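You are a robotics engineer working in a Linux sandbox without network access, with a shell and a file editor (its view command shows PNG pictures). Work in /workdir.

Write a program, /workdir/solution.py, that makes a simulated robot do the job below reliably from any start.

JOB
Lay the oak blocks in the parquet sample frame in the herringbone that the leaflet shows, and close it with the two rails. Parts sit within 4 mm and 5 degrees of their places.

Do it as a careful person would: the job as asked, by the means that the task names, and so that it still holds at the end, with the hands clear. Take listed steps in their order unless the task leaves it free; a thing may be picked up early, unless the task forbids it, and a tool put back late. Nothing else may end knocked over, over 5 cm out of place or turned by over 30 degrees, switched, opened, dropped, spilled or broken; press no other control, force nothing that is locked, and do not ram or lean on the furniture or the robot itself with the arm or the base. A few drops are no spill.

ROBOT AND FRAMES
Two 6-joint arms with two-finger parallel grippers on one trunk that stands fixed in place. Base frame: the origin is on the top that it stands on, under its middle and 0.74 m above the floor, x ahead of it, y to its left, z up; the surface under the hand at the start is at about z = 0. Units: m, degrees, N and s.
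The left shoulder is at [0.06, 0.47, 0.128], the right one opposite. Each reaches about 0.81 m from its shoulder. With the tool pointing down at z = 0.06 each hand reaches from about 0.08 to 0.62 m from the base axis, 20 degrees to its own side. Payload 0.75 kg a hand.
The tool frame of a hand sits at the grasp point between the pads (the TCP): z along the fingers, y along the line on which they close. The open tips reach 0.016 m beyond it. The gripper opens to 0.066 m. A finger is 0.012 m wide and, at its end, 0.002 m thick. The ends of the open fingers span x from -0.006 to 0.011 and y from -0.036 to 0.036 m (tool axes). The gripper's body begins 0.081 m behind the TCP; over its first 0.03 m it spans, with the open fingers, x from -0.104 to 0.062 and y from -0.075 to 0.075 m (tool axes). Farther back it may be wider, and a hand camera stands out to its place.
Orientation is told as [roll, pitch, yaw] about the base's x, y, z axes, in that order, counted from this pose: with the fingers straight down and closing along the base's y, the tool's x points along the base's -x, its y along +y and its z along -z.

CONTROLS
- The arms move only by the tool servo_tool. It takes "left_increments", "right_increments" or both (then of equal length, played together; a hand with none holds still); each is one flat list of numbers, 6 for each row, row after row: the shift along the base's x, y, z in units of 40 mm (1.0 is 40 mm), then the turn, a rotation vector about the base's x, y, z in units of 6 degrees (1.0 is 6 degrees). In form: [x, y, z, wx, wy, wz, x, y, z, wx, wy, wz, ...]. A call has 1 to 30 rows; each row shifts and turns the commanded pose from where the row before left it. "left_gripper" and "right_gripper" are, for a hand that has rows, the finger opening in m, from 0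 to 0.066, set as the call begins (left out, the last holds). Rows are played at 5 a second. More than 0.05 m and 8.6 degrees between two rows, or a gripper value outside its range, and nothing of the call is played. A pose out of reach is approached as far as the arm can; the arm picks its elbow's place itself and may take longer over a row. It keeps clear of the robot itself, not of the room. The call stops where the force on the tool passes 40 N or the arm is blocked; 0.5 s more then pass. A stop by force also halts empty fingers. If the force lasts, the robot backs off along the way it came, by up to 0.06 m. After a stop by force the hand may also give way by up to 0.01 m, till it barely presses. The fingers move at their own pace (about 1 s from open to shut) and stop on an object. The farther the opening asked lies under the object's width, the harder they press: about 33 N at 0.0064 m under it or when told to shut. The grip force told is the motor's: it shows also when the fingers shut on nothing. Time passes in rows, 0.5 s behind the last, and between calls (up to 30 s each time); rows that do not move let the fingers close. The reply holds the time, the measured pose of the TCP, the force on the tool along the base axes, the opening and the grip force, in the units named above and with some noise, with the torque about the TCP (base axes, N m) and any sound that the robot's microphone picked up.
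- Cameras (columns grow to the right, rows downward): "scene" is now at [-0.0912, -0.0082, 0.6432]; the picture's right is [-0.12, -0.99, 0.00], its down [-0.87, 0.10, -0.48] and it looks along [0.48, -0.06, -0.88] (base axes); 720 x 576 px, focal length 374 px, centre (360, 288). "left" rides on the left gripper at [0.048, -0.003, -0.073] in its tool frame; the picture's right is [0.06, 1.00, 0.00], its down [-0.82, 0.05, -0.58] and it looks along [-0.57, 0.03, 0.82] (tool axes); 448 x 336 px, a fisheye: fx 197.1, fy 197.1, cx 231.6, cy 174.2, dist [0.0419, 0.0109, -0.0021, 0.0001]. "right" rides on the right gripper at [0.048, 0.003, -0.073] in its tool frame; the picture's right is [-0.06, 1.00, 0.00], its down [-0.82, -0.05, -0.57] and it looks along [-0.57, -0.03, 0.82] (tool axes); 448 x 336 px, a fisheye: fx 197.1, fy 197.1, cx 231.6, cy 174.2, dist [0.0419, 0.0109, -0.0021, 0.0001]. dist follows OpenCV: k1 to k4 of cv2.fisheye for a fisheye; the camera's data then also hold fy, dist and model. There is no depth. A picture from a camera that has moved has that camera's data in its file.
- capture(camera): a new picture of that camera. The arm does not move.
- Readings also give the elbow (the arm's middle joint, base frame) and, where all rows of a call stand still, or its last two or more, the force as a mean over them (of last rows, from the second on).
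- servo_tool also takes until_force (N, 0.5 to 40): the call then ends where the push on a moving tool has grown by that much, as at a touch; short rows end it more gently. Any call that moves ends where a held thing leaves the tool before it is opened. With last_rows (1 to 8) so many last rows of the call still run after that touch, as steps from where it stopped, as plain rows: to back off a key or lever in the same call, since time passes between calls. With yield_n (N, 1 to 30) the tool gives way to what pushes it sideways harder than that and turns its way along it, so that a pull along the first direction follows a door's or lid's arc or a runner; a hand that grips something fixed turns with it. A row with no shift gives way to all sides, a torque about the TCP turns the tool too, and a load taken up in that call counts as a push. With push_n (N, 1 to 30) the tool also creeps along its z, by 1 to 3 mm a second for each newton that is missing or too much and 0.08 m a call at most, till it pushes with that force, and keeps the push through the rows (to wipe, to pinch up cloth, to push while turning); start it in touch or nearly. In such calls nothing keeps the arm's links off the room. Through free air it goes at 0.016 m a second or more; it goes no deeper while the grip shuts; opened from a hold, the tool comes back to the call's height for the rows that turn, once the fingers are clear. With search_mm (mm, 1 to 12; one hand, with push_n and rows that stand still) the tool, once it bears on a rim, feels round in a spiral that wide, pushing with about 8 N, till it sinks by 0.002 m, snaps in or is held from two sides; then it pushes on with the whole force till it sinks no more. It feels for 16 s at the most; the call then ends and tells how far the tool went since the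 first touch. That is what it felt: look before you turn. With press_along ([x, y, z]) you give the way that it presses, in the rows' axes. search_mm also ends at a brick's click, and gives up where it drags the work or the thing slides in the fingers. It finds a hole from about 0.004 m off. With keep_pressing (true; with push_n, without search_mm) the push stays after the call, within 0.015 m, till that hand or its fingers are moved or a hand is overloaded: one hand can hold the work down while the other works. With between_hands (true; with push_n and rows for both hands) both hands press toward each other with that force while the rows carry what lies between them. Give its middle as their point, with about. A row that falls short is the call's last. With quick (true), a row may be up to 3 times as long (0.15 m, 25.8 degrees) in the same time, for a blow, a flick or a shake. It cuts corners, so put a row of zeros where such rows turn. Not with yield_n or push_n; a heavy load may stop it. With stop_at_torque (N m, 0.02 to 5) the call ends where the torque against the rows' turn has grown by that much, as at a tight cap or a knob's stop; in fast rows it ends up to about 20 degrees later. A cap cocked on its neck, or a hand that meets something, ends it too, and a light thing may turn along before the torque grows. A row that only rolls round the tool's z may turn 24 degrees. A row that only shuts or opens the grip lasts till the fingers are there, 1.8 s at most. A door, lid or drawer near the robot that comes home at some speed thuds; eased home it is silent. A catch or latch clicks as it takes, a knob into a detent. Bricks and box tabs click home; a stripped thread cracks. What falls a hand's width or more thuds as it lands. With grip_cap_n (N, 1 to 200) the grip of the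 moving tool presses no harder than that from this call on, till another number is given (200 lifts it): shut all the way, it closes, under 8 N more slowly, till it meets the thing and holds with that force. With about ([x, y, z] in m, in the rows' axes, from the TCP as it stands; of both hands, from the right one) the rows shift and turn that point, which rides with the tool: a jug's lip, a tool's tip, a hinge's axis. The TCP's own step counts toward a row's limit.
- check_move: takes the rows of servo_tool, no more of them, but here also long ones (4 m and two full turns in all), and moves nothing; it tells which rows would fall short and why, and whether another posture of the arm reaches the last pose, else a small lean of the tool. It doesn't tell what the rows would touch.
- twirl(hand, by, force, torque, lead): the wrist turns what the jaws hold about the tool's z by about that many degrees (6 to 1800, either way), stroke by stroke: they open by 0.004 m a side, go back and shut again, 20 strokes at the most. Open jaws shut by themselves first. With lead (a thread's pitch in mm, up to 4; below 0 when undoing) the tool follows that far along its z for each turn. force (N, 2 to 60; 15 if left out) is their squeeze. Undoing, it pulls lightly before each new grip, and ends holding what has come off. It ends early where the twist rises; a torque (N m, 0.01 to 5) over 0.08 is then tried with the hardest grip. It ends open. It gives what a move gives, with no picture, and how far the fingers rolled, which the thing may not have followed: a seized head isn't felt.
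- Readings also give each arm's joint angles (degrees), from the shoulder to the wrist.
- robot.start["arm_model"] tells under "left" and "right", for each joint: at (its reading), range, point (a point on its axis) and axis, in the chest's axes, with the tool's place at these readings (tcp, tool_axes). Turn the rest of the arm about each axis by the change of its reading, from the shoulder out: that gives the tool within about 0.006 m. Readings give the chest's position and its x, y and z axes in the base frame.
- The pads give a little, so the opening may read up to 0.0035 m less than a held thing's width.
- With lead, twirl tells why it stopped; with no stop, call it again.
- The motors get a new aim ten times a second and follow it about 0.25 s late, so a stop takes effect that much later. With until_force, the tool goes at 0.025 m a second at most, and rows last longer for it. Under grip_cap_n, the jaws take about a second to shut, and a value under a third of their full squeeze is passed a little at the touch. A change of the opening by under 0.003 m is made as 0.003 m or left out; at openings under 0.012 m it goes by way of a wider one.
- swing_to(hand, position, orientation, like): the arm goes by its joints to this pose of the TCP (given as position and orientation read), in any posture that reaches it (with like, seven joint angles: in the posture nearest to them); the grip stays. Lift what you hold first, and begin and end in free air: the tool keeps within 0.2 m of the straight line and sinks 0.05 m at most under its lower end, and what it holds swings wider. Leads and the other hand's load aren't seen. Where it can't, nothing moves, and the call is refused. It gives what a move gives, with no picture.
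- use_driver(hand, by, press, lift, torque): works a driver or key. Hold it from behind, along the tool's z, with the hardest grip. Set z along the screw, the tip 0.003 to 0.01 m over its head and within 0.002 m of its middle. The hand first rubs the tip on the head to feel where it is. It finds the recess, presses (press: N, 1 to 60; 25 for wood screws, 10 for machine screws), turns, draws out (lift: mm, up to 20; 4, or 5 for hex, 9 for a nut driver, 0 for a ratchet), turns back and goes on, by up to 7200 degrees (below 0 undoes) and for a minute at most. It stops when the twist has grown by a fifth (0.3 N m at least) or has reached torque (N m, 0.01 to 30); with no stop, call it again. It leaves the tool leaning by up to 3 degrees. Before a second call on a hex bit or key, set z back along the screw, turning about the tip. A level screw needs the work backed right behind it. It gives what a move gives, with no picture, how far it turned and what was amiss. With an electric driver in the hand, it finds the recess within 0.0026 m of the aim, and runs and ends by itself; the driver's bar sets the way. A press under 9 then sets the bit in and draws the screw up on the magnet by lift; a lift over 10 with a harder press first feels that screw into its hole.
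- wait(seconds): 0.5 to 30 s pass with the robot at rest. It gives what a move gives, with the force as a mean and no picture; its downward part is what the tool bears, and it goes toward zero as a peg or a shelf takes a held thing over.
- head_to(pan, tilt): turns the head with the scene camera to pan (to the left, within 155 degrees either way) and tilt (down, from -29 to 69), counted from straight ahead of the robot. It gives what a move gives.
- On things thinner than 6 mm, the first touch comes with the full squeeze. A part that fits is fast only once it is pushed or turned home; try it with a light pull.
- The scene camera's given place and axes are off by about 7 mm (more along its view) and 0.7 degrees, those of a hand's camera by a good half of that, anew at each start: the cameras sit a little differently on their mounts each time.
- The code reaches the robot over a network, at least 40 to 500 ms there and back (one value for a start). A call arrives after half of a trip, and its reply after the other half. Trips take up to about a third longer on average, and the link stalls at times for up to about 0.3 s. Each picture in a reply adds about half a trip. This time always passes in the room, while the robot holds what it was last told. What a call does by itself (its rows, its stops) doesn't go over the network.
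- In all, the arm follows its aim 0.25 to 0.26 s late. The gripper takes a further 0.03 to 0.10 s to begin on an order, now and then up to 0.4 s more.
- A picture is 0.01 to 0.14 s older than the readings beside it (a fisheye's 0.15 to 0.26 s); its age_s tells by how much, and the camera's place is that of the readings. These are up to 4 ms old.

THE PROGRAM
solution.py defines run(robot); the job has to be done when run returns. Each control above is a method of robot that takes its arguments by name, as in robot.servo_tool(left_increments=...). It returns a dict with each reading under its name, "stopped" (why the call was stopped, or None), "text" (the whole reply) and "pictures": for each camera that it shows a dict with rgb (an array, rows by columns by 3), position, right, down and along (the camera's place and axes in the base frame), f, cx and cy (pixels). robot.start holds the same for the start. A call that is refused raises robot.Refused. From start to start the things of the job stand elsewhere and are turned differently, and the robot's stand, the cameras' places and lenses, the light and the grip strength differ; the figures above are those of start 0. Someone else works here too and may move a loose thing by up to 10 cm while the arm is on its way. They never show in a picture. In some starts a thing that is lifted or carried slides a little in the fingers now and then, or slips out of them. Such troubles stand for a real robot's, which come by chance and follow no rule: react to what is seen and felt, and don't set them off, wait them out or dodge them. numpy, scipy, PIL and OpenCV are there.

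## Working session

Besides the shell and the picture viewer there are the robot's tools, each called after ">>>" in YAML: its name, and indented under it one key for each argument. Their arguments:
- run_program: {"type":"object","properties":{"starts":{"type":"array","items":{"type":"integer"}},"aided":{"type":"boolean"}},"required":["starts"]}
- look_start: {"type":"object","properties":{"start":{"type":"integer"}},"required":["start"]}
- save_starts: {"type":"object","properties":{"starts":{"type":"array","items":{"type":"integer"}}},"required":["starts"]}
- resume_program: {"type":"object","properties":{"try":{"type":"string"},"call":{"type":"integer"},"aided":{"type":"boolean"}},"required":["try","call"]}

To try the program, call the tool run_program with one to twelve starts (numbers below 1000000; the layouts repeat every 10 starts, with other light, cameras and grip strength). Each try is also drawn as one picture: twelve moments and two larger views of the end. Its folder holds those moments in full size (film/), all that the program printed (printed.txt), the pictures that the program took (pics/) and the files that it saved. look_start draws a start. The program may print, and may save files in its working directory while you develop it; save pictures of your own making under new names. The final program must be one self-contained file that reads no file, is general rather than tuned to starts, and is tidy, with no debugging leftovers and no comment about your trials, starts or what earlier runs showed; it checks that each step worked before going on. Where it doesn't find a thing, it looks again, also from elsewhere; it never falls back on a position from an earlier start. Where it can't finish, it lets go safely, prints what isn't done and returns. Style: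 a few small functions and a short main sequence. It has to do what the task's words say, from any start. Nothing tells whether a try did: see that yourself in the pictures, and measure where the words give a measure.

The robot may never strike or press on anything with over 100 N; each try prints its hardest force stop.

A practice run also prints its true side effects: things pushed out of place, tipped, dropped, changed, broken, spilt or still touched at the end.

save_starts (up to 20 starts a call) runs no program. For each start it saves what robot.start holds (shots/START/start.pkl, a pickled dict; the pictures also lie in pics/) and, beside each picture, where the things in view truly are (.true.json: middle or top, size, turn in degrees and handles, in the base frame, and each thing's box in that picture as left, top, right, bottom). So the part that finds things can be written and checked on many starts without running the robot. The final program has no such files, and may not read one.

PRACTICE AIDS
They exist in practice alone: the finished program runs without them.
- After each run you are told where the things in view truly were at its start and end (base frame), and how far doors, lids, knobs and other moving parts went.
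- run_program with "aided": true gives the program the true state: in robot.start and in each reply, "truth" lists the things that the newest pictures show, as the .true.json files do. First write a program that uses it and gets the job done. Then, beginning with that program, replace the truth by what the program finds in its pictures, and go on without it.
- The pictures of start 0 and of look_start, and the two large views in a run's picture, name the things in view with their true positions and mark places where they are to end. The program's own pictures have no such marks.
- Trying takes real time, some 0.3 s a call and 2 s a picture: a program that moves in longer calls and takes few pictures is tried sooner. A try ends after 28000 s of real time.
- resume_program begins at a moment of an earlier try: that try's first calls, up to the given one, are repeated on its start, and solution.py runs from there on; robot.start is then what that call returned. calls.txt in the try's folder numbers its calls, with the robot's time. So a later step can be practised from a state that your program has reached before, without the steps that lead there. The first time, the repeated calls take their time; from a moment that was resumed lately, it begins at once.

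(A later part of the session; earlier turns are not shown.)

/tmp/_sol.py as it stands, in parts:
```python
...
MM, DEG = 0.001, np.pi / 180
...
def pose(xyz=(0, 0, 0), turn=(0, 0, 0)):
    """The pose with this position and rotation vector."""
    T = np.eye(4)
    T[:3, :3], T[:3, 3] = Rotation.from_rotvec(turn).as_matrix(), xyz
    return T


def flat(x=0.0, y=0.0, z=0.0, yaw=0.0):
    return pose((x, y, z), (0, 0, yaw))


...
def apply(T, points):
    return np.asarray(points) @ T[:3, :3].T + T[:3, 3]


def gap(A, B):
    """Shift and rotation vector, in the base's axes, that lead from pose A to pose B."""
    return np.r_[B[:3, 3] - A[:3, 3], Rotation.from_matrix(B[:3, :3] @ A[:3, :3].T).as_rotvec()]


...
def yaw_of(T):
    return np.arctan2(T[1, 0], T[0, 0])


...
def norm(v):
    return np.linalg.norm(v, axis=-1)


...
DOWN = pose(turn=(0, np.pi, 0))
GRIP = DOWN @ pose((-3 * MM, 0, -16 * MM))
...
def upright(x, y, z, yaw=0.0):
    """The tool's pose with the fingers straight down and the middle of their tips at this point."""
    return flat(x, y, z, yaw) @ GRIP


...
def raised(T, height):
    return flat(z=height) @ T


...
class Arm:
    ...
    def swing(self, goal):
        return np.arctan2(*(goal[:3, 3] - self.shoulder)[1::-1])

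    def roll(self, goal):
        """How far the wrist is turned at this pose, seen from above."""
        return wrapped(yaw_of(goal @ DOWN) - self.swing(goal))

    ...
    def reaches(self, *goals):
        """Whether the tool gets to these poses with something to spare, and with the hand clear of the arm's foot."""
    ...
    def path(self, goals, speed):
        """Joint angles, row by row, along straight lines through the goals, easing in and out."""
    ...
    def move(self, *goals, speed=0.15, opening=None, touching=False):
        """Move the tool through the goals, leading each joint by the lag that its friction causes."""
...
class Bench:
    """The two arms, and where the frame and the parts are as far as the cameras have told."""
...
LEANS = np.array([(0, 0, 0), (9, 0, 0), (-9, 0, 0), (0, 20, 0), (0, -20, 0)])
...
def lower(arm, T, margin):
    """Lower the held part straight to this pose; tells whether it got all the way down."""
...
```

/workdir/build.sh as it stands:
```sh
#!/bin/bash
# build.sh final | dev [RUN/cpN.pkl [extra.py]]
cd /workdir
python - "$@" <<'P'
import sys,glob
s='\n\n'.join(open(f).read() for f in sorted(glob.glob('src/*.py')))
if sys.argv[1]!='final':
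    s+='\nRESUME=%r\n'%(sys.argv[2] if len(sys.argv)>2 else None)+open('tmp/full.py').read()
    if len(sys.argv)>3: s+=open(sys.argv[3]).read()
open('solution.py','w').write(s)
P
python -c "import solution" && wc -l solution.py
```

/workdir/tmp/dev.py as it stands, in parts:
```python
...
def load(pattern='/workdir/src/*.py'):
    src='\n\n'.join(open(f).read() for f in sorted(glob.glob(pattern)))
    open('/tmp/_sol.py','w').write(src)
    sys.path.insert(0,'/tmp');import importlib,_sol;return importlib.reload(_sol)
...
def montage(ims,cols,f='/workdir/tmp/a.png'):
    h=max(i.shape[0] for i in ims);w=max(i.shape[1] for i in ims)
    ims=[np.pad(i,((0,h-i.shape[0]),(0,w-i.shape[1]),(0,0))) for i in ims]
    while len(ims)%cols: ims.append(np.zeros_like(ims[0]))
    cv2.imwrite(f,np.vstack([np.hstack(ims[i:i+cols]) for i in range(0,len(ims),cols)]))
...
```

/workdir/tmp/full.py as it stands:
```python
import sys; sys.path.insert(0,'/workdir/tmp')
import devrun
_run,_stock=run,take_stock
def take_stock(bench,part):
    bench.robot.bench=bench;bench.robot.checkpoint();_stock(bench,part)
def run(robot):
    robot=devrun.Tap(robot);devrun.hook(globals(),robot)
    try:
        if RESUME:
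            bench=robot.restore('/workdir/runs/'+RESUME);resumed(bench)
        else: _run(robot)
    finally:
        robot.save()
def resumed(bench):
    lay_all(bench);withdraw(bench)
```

View /workdir/runs/021_start10/film.png

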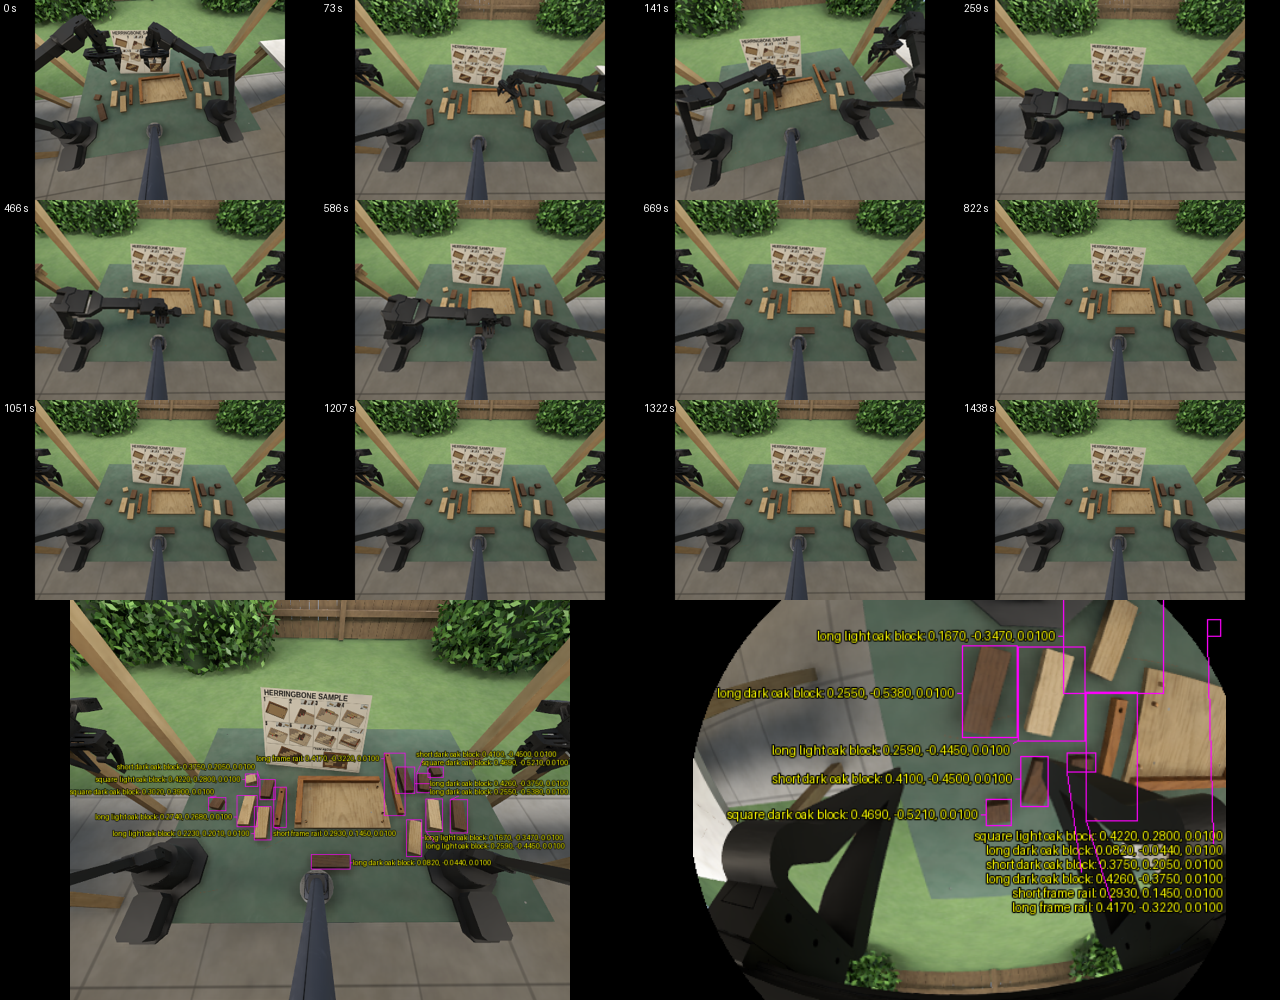

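```bash
cd /workdir && grep -v "^[0-9]* look\|CHECKP" runs/021_start10/printed.txt | cut -c1-200 | uniq -c | head -30; python - <<'P'
import sys;sys.path.insert(0,'/workdir/tmp')
from dev import *
log=pickle.load(open('/workdir/runs/021_start10/log.pkl','rb'))
ims=[cv2.resize(log[n][2]['pictures']['left']['rgb'][:,:,::-1],None,fx=2,fy=2,interpolation=cv2.INTER_CUBIC) for n in (79,)]
ims.append(cv2.imread('/workdir/runs/021_start10/dbg/015.jpg'))
montage(ims,2)
P
```

```text
      1    mount True [-1.2 -1.4  2.3] [ 0.2 -0.  -0.1]
      1    mount True [ 3.8  0.  -6. ] [ 0.  -0.1  0.4]
      6 Trying again: the long dark block does not sit in the fingers as it should.
      1    # 259 MOVED long dark oak block [0.082, -0.044, 0.01] -90.0 t 507.2
      1 Trying again: the left camera does not show the long dark block.
      1    # 276 ["left hand out of reach, approached as far as the arm can: row 1 (row 1: the arm would meet the robot's body; short by 0.008 m and 0.0 degrees)"]
      1 Trying again: the left arm was stopped on its way.
      1    # 294 ["left hand out of reach, approached as far as the arm can: row 1 (row 1: the arm would meet the robot's body; short by 0.008 m and 0.0 degrees)"]
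      1 Trying again: the left arm was stopped on its way.
      1    # 311 ["left hand out of reach, approached as far as the arm can: row 1 (row 1: the arm would meet the robot's body; short by 0.009 m and 0.0 degrees)"]
      1 Trying again: the left arm was stopped on its way.
      1    # 329 ["left hand out of reach, approached as far as the arm can: row 1 (row 1: the arm would meet the robot's body; short by 0.008 m and 0.0 degrees)"]
      1 Trying again: the left arm was stopped on its way.
      1    # 346 ["left hand out of reach, approached as far as the arm can: row 1 (row 1: the arm would meet the robot's body; short by 0.008 m and 0.0 degrees)"]
      1 Trying again: the left arm was stopped on its way.
      1    # 362 ["left hand out of reach, approached as far as the arm can: row 1 (row 1: the arm would meet the robot's body; short by 0.004 m and 0.0 degrees)"]
      1 Trying again: the left arm was stopped on its way.
      1    # 378 ["left hand out of reach, approached as far as the arm can: row 2 (row 2: the arm would meet the robot's body; short by 0.009 m and 0.0 degrees)"]
      1 Trying again: the left arm was stopped on its way.
      1    # 396 ["left hand out of reach, approached as far as the arm can: row 1 (row 1: the arm would meet the robot's body; short by 0.005 m and 0.0 degrees)"]
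      1 Trying again: the left arm was stopped on its way.
      1    # 413 ["left hand out of reach, approached as far as the arm can: row 1 (row 1: the arm would meet the robot's body; short by 0.007 m and 0.0 degrees)"]
      1 Trying again: the left arm was stopped on its way.
      1    # 431 ["left hand out of reach, approached as far as the arm can: row 2 (row 2: the arm would meet the robot's body; short by 0.008 m and 0.0 degrees)"]
      1 Trying again: the left arm was stopped on its way.
      1    # 448 ["left hand out of reach, approached as far as the arm can: row 1 (row 1: the arm would meet the robot's body; short by 0.005 m and 0.0 degrees)"]
      1 Trying again: the left arm was stopped on its way.
      1    # 465 ["left hand out of reach, approached as far as the arm can: row 2 (row 2: the arm would meet the robot's body; short by 0.007 m and 0.0 degrees)"]
      1 Trying again: the left arm was stopped on its way.
      1    # 482 ["left hand out of reach, approached as far as the arm can: row 2 (row 2: the arm would meet the robot's body; short by 0.008 m and 0.0 degrees)"]
```

View /workdir/tmp/a.png

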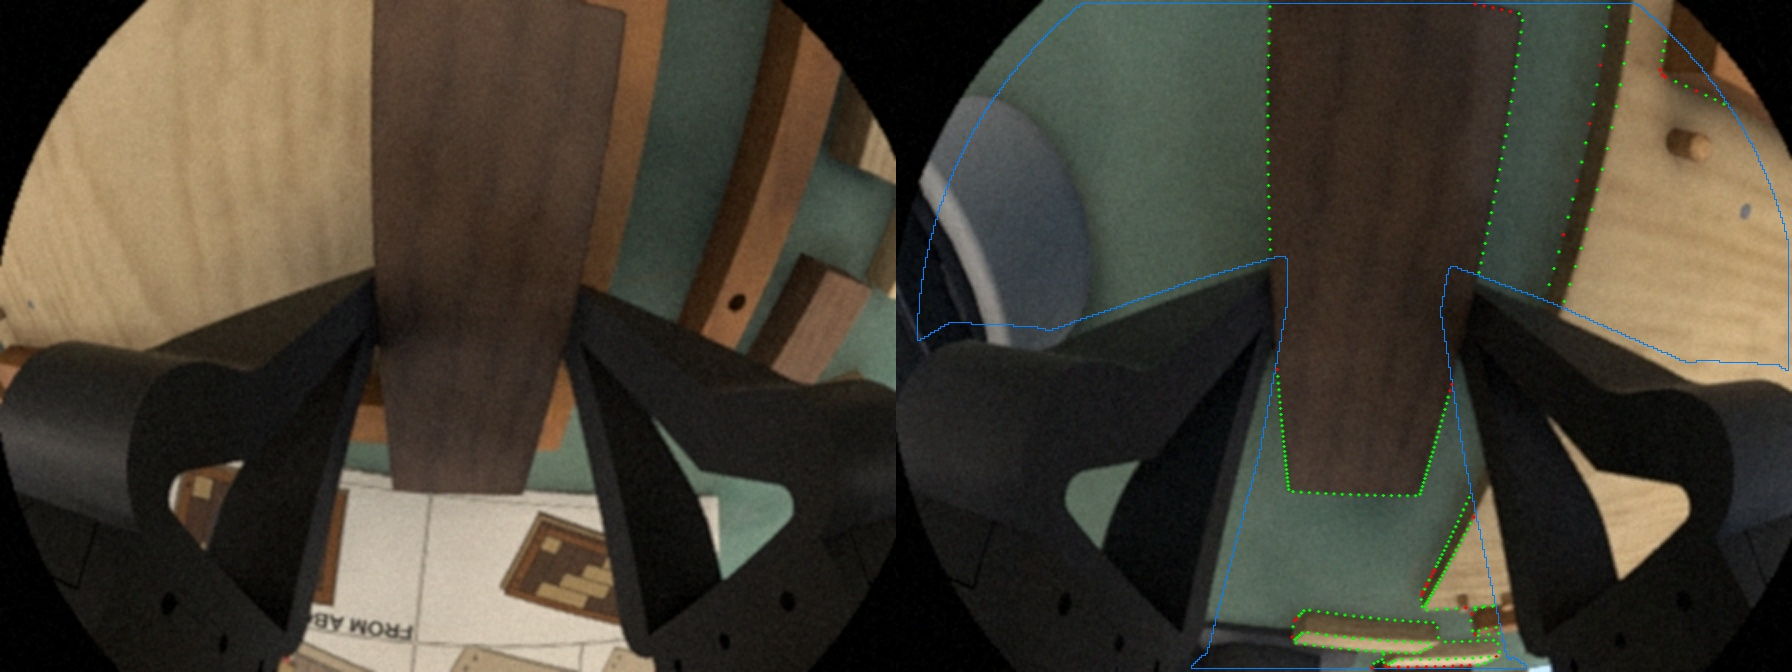

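```bash
cd /workdir; cat > tmp/x4.py <<'P'
def _run(robot):
    import pickle,re
    bench=Bench(robot);out=[];R=robot._r;rng=np.random.default_rng(0)
    for arm in bench.arms: arm.move(arm.park)
    for arm in bench.arms:
        arm.move(upright(.25,.2*arm.side,.15))
        n=0
        while n<260:
            x,y,yaw=rng.uniform(.02,.17),arm.side*rng.uniform(-.1,.24),rng.uniform(-np.pi,np.pi);lean=LEANS[rng.integers(5)]
            H=flat(x,y,.006,yaw)@pose(turn=lean*DEG)@GRIP
            if np.hypot(x,y)<.07 or np.hypot(x,y)>.19 or not arm.reaches(H): continue
            n+=1;sw=arm.swing(H)
            poses=[upright(.25,.2*arm.side,.15,sw),upright(.25,y,.1,sw+arm.roll(H)),raised(H,.05),H]
            T=arm.command;rows=[]
            for P in poses: rows.append(gap(T,P)/np.repeat([40*MM,6*DEG],3));T=P
            t=R.check_move(**{arm.name+'_increments':np.ravel(rows).tolist()})['text']
            out.append((arm.name,H,t))
        arm.move(arm.park)
    pickle.dump(out,open('pole.pkl','wb'))
P
./build.sh dev "" tmp/x4.py; python - <<'P'
import sys;sys.path.insert(0,'/workdir/tmp')
from dev import *
ims=[]
for s in range(0,20):
    st=pickle.load(open(f'/workdir/shots/{s}/start.pkl','rb'))
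    rgb=st['pictures']['left' if s%2 else 'right']['rgb'].astype(np.float32)
    paper=(rgb[...,2]>0.75*rgb[...,0])&(rgb.mean(2)>120)&(rgb[...,1]<1.1*rgb[...,0]);green=(rgb[...,1]>1.05*rgb[...,0])&~paper&(rgb.mean(2)>30)
    near=cv2.blur(np.float32(paper)-green,(31,31))>0.02
    im=rgb[:,:,::-1].astype(np.uint8).copy();im[near&~(cv2.erode(np.uint8(near),np.ones((3,3)))>0)]=(255,0,255)
    ims.append(im)
montage(ims[:12],4)
P
```

```text
1515 solution.py
```

>>> run_program:
  starts: [10]
  aided: true

```text
start 10: the program ran to its end; ended at 62 s after 526 calls; force stops 0; side effects: none; picture: runs/022_start10/film.png
truly, at the start (base frame, m): long light oak block middle [0.223, 0.201, 0.01], turned 2.0 degrees; long light oak block middle [0.167, -0.347, 0.01], turned -17.0 degrees; long light oak block middle [0.274, 0.268, 0.01], turned -1.0 degrees; square light oak block middle [0.422, 0.28, 0.01], turned 20.0 degrees; square dark oak block middle [0.469, -0.521, 0.01], turned 5.0 degrees; long light oak block middle [0.259, -0.445, 0.01], turned -13.0 degrees; long dark oak block middle [0.181, 0.346, 0.01], turned 19.0 degrees; short dark oak block middle [0.375, 0.205, 0.01], turned -5.0 degrees; short dark oak block middle [0.41, -0.45, 0.01], turned -12.0 degrees; long dark oak block middle [0.255, -0.538, 0.01], turned -16.0 degrees; square dark oak block middle [0.302, 0.39, 0.01], turned -14.0 degrees; long dark oak block middle [0.426, -0.375, 0.01], turned 1.0 degrees; short frame rail middle [0.293, 0.145, 0.01], turned -2.0 degrees; long frame rail middle [0.417, -0.322, 0.01], turned -1.0 degrees; parquet leaflet middle [0.587, 0.013, 0.133], turned -97.0 degrees
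truly, at the end (base frame, m): long light oak block middle [0.223, 0.201, 0.01], turned 2.0 degrees; long light oak block middle [0.167, -0.347, 0.01], turned -17.0 degrees; long light oak block middle [0.274, 0.268, 0.01], turned -1.0 degrees; square light oak block middle [0.422, 0.28, 0.01], turned 20.0 degrees; square dark oak block middle [0.469, -0.521, 0.01], turned 5.0 degrees; long light oak block middle [0.259, -0.445, 0.01], turned -13.0 degrees; long dark oak block middle [0.181, 0.346, 0.01], turned 19.0 degrees; short dark oak block middle [0.375, 0.205, 0.01], turned -5.0 degrees; short dark oak block middle [0.41, -0.45, 0.01], turned -12.0 degrees; long dark oak block middle [0.255, -0.538, 0.01], turned -16.0 degrees; square dark oak block middle [0.302, 0.39, 0.01], turned -14.0 degrees; long dark oak block middle [0.426, -0.375, 0.01], turned 1.0 degrees; short frame rail middle [0.293, 0.145, 0.01], turned -2.0 degrees; long frame rail middle [0.417, -0.322, 0.01], turned -1.0 degrees
```

View /workdir/tmp/a.png

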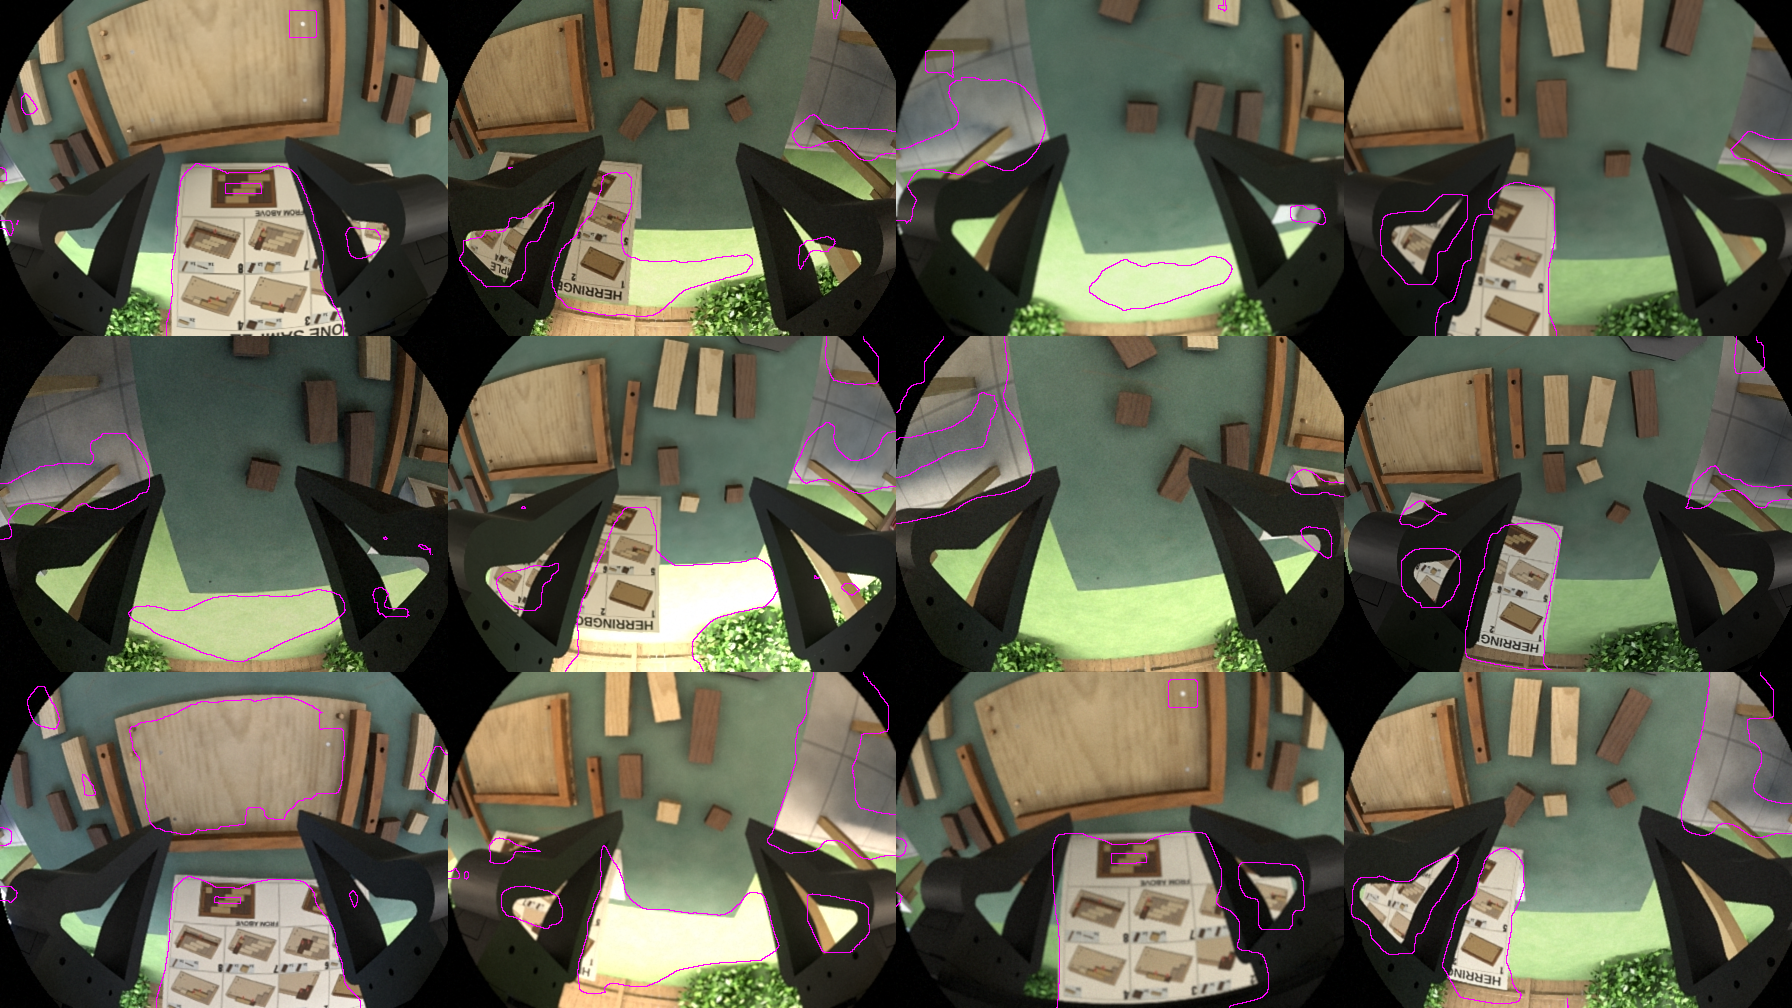

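```bash
cd /workdir && python - <<'P'
import sys,re;sys.path.insert(0,'/workdir/tmp')
from dev import *
out=pickle.load(open('runs/022_start10/pole.pkl','rb'))
import collections
print(collections.Counter(re.sub(r'[\d.]+','N',t.split('\n')[0])[:230] for _,_,t in out).most_common(8))
ok=np.array(['row' not in t.split('\n')[0] or 'all' in t[:30].lower() for _,_,t in out])
def feats(n,H,xl,xh,yh,z0,z1):
    g=np.array([(x,y,z) for x in np.linspace(xl,xh,9) for y in np.linspace(-yh,yh,9) for z in (z0,z1)])
    return norm(apply(H,g)[:,:2]).min()
print(out[0][2][:600]);print(out[1][2][:600])
P
```

```text
[('every row is in reach', 380), ("left hand would fall short: row N (row N: the arm would meet the robot's body; short by N m and N degrees; no clear posture reaches the last pose from here; it does with the tool turned by [-N, N, N] degrees about the base axes)", 13), ('right hand would fall short: row N (row N: the arm is stretched; short by N m and N degrees; another posture of the arm reaches the last pose)', 13), ("right hand would fall short: row N (row N: the arm would meet the robot's body; short by N m and N degrees; no clear posture reaches the last pose from here)", 10), ("left hand would fall short: row N (row N: the arm would meet the robot's body; short by N m and N degrees; no clear posture reaches the last pose from here; it does with the tool turned by [-N, N, -N] degrees about the base axes)", 8), ('left hand would fall short: row N (row N: the arm is stretched; short by N m and N degrees; another posture of the arm reaches the last pose)', 8), ("right hand would fall short: row N (row N: the arm would meet the robot's body; short by N m and N degrees; no clear posture reaches the last pose from here; it does with the tool turned by [N, N, N] degrees about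 the base axes)", 7), ("left hand would fall short: row N (row N: the arm would meet the robot's body; short by N m and N degrees; no clear posture reaches the last pose from here)", 6)]
every row is in reach
every row is in reach
```

```bash
cd /workdir && python - <<'P'
import sys,re;sys.path.insert(0,'/workdir/tmp')
from dev import *
out=[o for o in pickle.load(open('runs/022_start10/pole.pkl','rb')) if 'every row' in o[2] or ("body" in o[2] and 'stretched' not in o[2])]
bad=np.array(['every row' not in t for _,_,t in out]);print(len(out),bad.sum())
def feats(n,H,xl,xh,yh,z0,z1):
    g=np.array([(x,y,z) for x in np.linspace(xl,xh,9) for y in np.linspace(-yh,yh,9) for z in (z0,z1)])
    return norm(apply(H,g)[:,:2]).min()
res=[]
for xl,xh,yh,z0,z1 in product((-.104,-.07,-.04),(.04,.062,.09),(.04,.075),(-.081,),(-.11,-.16,-.22,-.3)):
    d=np.array([feats(n,H,xl,xh,yh,z0,z1) for n,H,_ in out]);th=np.sort(d[bad])[-4]
    res.append(((d[~bad]<=th).sum(),th,np.sort(d[bad])[-4:].round(3),xl,xh,yh,z0,z1))
res.sort(key=lambda r:r[0])
for r in res[:8]: print(r)
d=np.array([feats(n,H,*res[0][3:]) for n,H,_ in out])
np.set_printoptions(precision=3)
for k in np.argsort(-d*bad)[:10]: print(out[k][0],out[k][1][:3,3],out[k][1][:3,2],round(yaw_of(out[k][1]@DOWN)/DEG),round(d[k],3),out[k][2][20:130])
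P
```

```text
468 88
(np.int64(69), np.float64(0.030183750780304074), array([0.03, 0.04, 0.04, 0.05]), -0.104, 0.04, 0.075, -0.081, -0.11)
(np.int64(76), np.float64(0.06825903023347923), array([0.07, 0.07, 0.07, 0.07]), -0.04, 0.04, 0.04, -0.081, -0.16)
(np.int64(77), np.float64(0.02827835160797483), array([0.03, 0.03, 0.04, 0.05]), -0.104, 0.04, 0.075, -0.081, -0.16)
(np.int64(79), np.float64(0.02827835160797483), array([0.03, 0.03, 0.04, 0.05]), -0.104, 0.04, 0.075, -0.081, -0.22)
(np.int64(80), np.float64(0.061286071078967115), array([0.06, 0.06, 0.06, 0.06]), -0.07, 0.04, 0.04, -0.081, -0.11)
(np.int64(82), np.float64(0.026816540754959067), array([0.03, 0.03, 0.03, 0.03]), -0.104, 0.062, 0.075, -0.081, -0.11)
(np.int64(82), np.float64(0.0720737957192263), array([0.07, 0.07, 0.07, 0.09]), -0.04, 0.04, 0.04, -0.081, -0.11)
(np.int64(87), np.float64(0.06147918590144257), array([0.06, 0.06, 0.06, 0.06]), -0.07, 0.04, 0.04, -0.081, -0.16)
right [ 0.047 -0.072  0.02 ] [-0.334  0.074 -0.94 ] -12 0.051 l short: row 4 (row 4: the arm would meet the robot's body; short by 0.03 m and 0.0 degrees; no clear posture 
left [ 0.057 -0.06   0.02 ] [-0.342 -0.013 -0.94 ] 2 0.045  short: row 4 (row 4: the arm would meet the robot's body; short by 0.038 m and 0.0 degrees; no clear posture 
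right [ 0.063 -0.098  0.022] [ 0.206 -0.273 -0.94 ] -53 0.042 l short: row 4 (row 4: the arm would meet the robot's body; short by 0.005 m and 0.0 degrees; no clear posture
left [0.07  0.028 0.022] [ 0. -0. -1.] -2 0.03  short: row 4 (row 4: the arm would meet the robot's body; short by 0.004 m and 0.0 degrees; no clear posture 
left [ 0.076 -0.071  0.022] [ 0.  0. -1.] 55 0.028  short: row 4 (row 4: the arm would meet the robot's body; short by 0.005 m and 0.0 degrees; no clear posture 
left [ 0.079 -0.065  0.02 ] [-0.187 -0.286 -0.94 ] 57 0.027  short: row 4 (row 4: the arm would meet the robot's body; short by 0.015 m and 0.0 degrees; no clear posture 
right [ 0.069 -0.076  0.02 ] [ 0.281  0.196 -0.94 ] -145 0.027 l short: row 4 (row 4: the arm would meet the robot's body; short by 0.01 m and 0.0 degrees; no clear posture 
left [0.064 0.093 0.02 ] [ 0.338 -0.051 -0.94 ] 171 0.026  short: row 4 (row 4: the arm would meet the robot's body; short by 0.01 m and 0.0 degrees; no clear posture r
right [ 0.041 -0.091  0.022] [ 0.144 -0.31  -0.94 ] -65 0.025 l short: row 4 (row 4: the arm would meet the robot's body; short by 0.05 m and 0.0 degrees; no clear posture 
left [0.134 0.094 0.02 ] [ 0.233  0.25  -0.94 ] -133 0.025  short: row 4 (row 4: the arm would meet the robot's body; short by 0.006 m and 0.0 degrees; no clear posture 
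```

```bash
cd /workdir && python - <<'P'
import sys,re;sys.path.insert(0,'/workdir/tmp')
from dev import *
np.set_printoptions(precision=3)
out=[o for o in pickle.load(open('runs/022_start10/pole.pkl','rb')) if 'every row' in o[2] or ("body" in o[2] and 'stretched' not in o[2])]
bad=np.array(['every row' not in t for _,_,t in out])
res=[]
for x0,dd in product((0,-.01,-.02,-.03,-.04),(.03,.06,.09,.12,.15)):
    d=np.array([norm(apply(H,(x0,0,-dd))[:2]) for n,H,_ in out]);th=np.sort(d[bad])[-2]
    res.append(((d[~bad]<=th).sum(),np.sort(d[bad])[-8:].round(3),x0,dd))
res.sort(key=lambda r:r[0])
for r in res: print(r)
P
```

```text
(np.int64(63), array([0.112, 0.113, 0.113, 0.114, 0.116, 0.118, 0.119, 0.124]), 0, 0.12)
(np.int64(70), array([0.106, 0.106, 0.107, 0.108, 0.113, 0.113, 0.118, 0.124]), -0.01, 0.09)
(np.int64(70), array([0.108, 0.108, 0.11 , 0.113, 0.114, 0.115, 0.117, 0.125]), -0.02, 0.06)
(np.int64(83), array([0.106, 0.108, 0.109, 0.112, 0.113, 0.115, 0.122, 0.127]), -0.01, 0.12)
(np.int64(84), array([0.111, 0.113, 0.113, 0.114, 0.115, 0.117, 0.122, 0.133]), 0, 0.09)
(np.int64(85), array([0.106, 0.108, 0.108, 0.109, 0.112, 0.115, 0.121, 0.126]), -0.02, 0.09)
(np.int64(88), array([0.105, 0.106, 0.106, 0.109, 0.114, 0.118, 0.123, 0.134]), -0.01, 0.06)
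(np.int64(93), array([0.113, 0.114, 0.116, 0.117, 0.12 , 0.123, 0.125, 0.127]), 0, 0.15)
(np.int64(100), array([0.115, 0.116, 0.116, 0.118, 0.12 , 0.121, 0.126, 0.135]), -0.03, 0.03)
(np.int64(100), array([0.111, 0.113, 0.115, 0.115, 0.116, 0.121, 0.124, 0.125]), -0.03, 0.06)
(np.int64(104), array([0.11 , 0.111, 0.115, 0.115, 0.118, 0.124, 0.125, 0.135]), -0.02, 0.03)
(np.int64(111), array([0.121, 0.122, 0.123, 0.124, 0.127, 0.128, 0.129, 0.144]), -0.04, 0.03)
(np.int64(116), array([0.111, 0.111, 0.113, 0.114, 0.115, 0.118, 0.129, 0.134]), -0.03, 0.09)
(np.int64(118), array([0.11 , 0.111, 0.112, 0.113, 0.119, 0.119, 0.131, 0.136]), -0.01, 0.15)
(np.int64(118), array([0.108, 0.109, 0.109, 0.112, 0.113, 0.118, 0.13 , 0.135]), -0.02, 0.12)
(np.int64(124), array([0.117, 0.119, 0.119, 0.12 , 0.122, 0.129, 0.133, 0.134]), -0.04, 0.06)
(np.int64(128), array([0.113, 0.113, 0.113, 0.114, 0.123, 0.127, 0.132, 0.143]), 0, 0.06)
(np.int64(132), array([0.11 , 0.113, 0.114, 0.116, 0.124, 0.128, 0.132, 0.144]), -0.01, 0.03)
(np.int64(143), array([0.116, 0.117, 0.117, 0.122, 0.123, 0.124, 0.138, 0.143]), -0.04, 0.09)
(np.int64(147), array([0.108, 0.114, 0.114, 0.116, 0.118, 0.125, 0.139, 0.144]), -0.02, 0.15)
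(np.int64(147), array([0.111, 0.114, 0.115, 0.116, 0.117, 0.125, 0.139, 0.143]), -0.03, 0.12)
(np.int64(171), array([0.117, 0.119, 0.121, 0.122, 0.122, 0.132, 0.147, 0.152]), -0.04, 0.12)
(np.int64(179), array([0.113, 0.114, 0.122, 0.123, 0.133, 0.137, 0.141, 0.153]), 0, 0.03)
(np.int64(182), array([0.113, 0.115, 0.119, 0.121, 0.123, 0.132, 0.148, 0.153]), -0.03, 0.15)
(np.int64(195), array([0.119, 0.122, 0.125, 0.127, 0.128, 0.139, 0.156, 0.161]), -0.04, 0.15)
```

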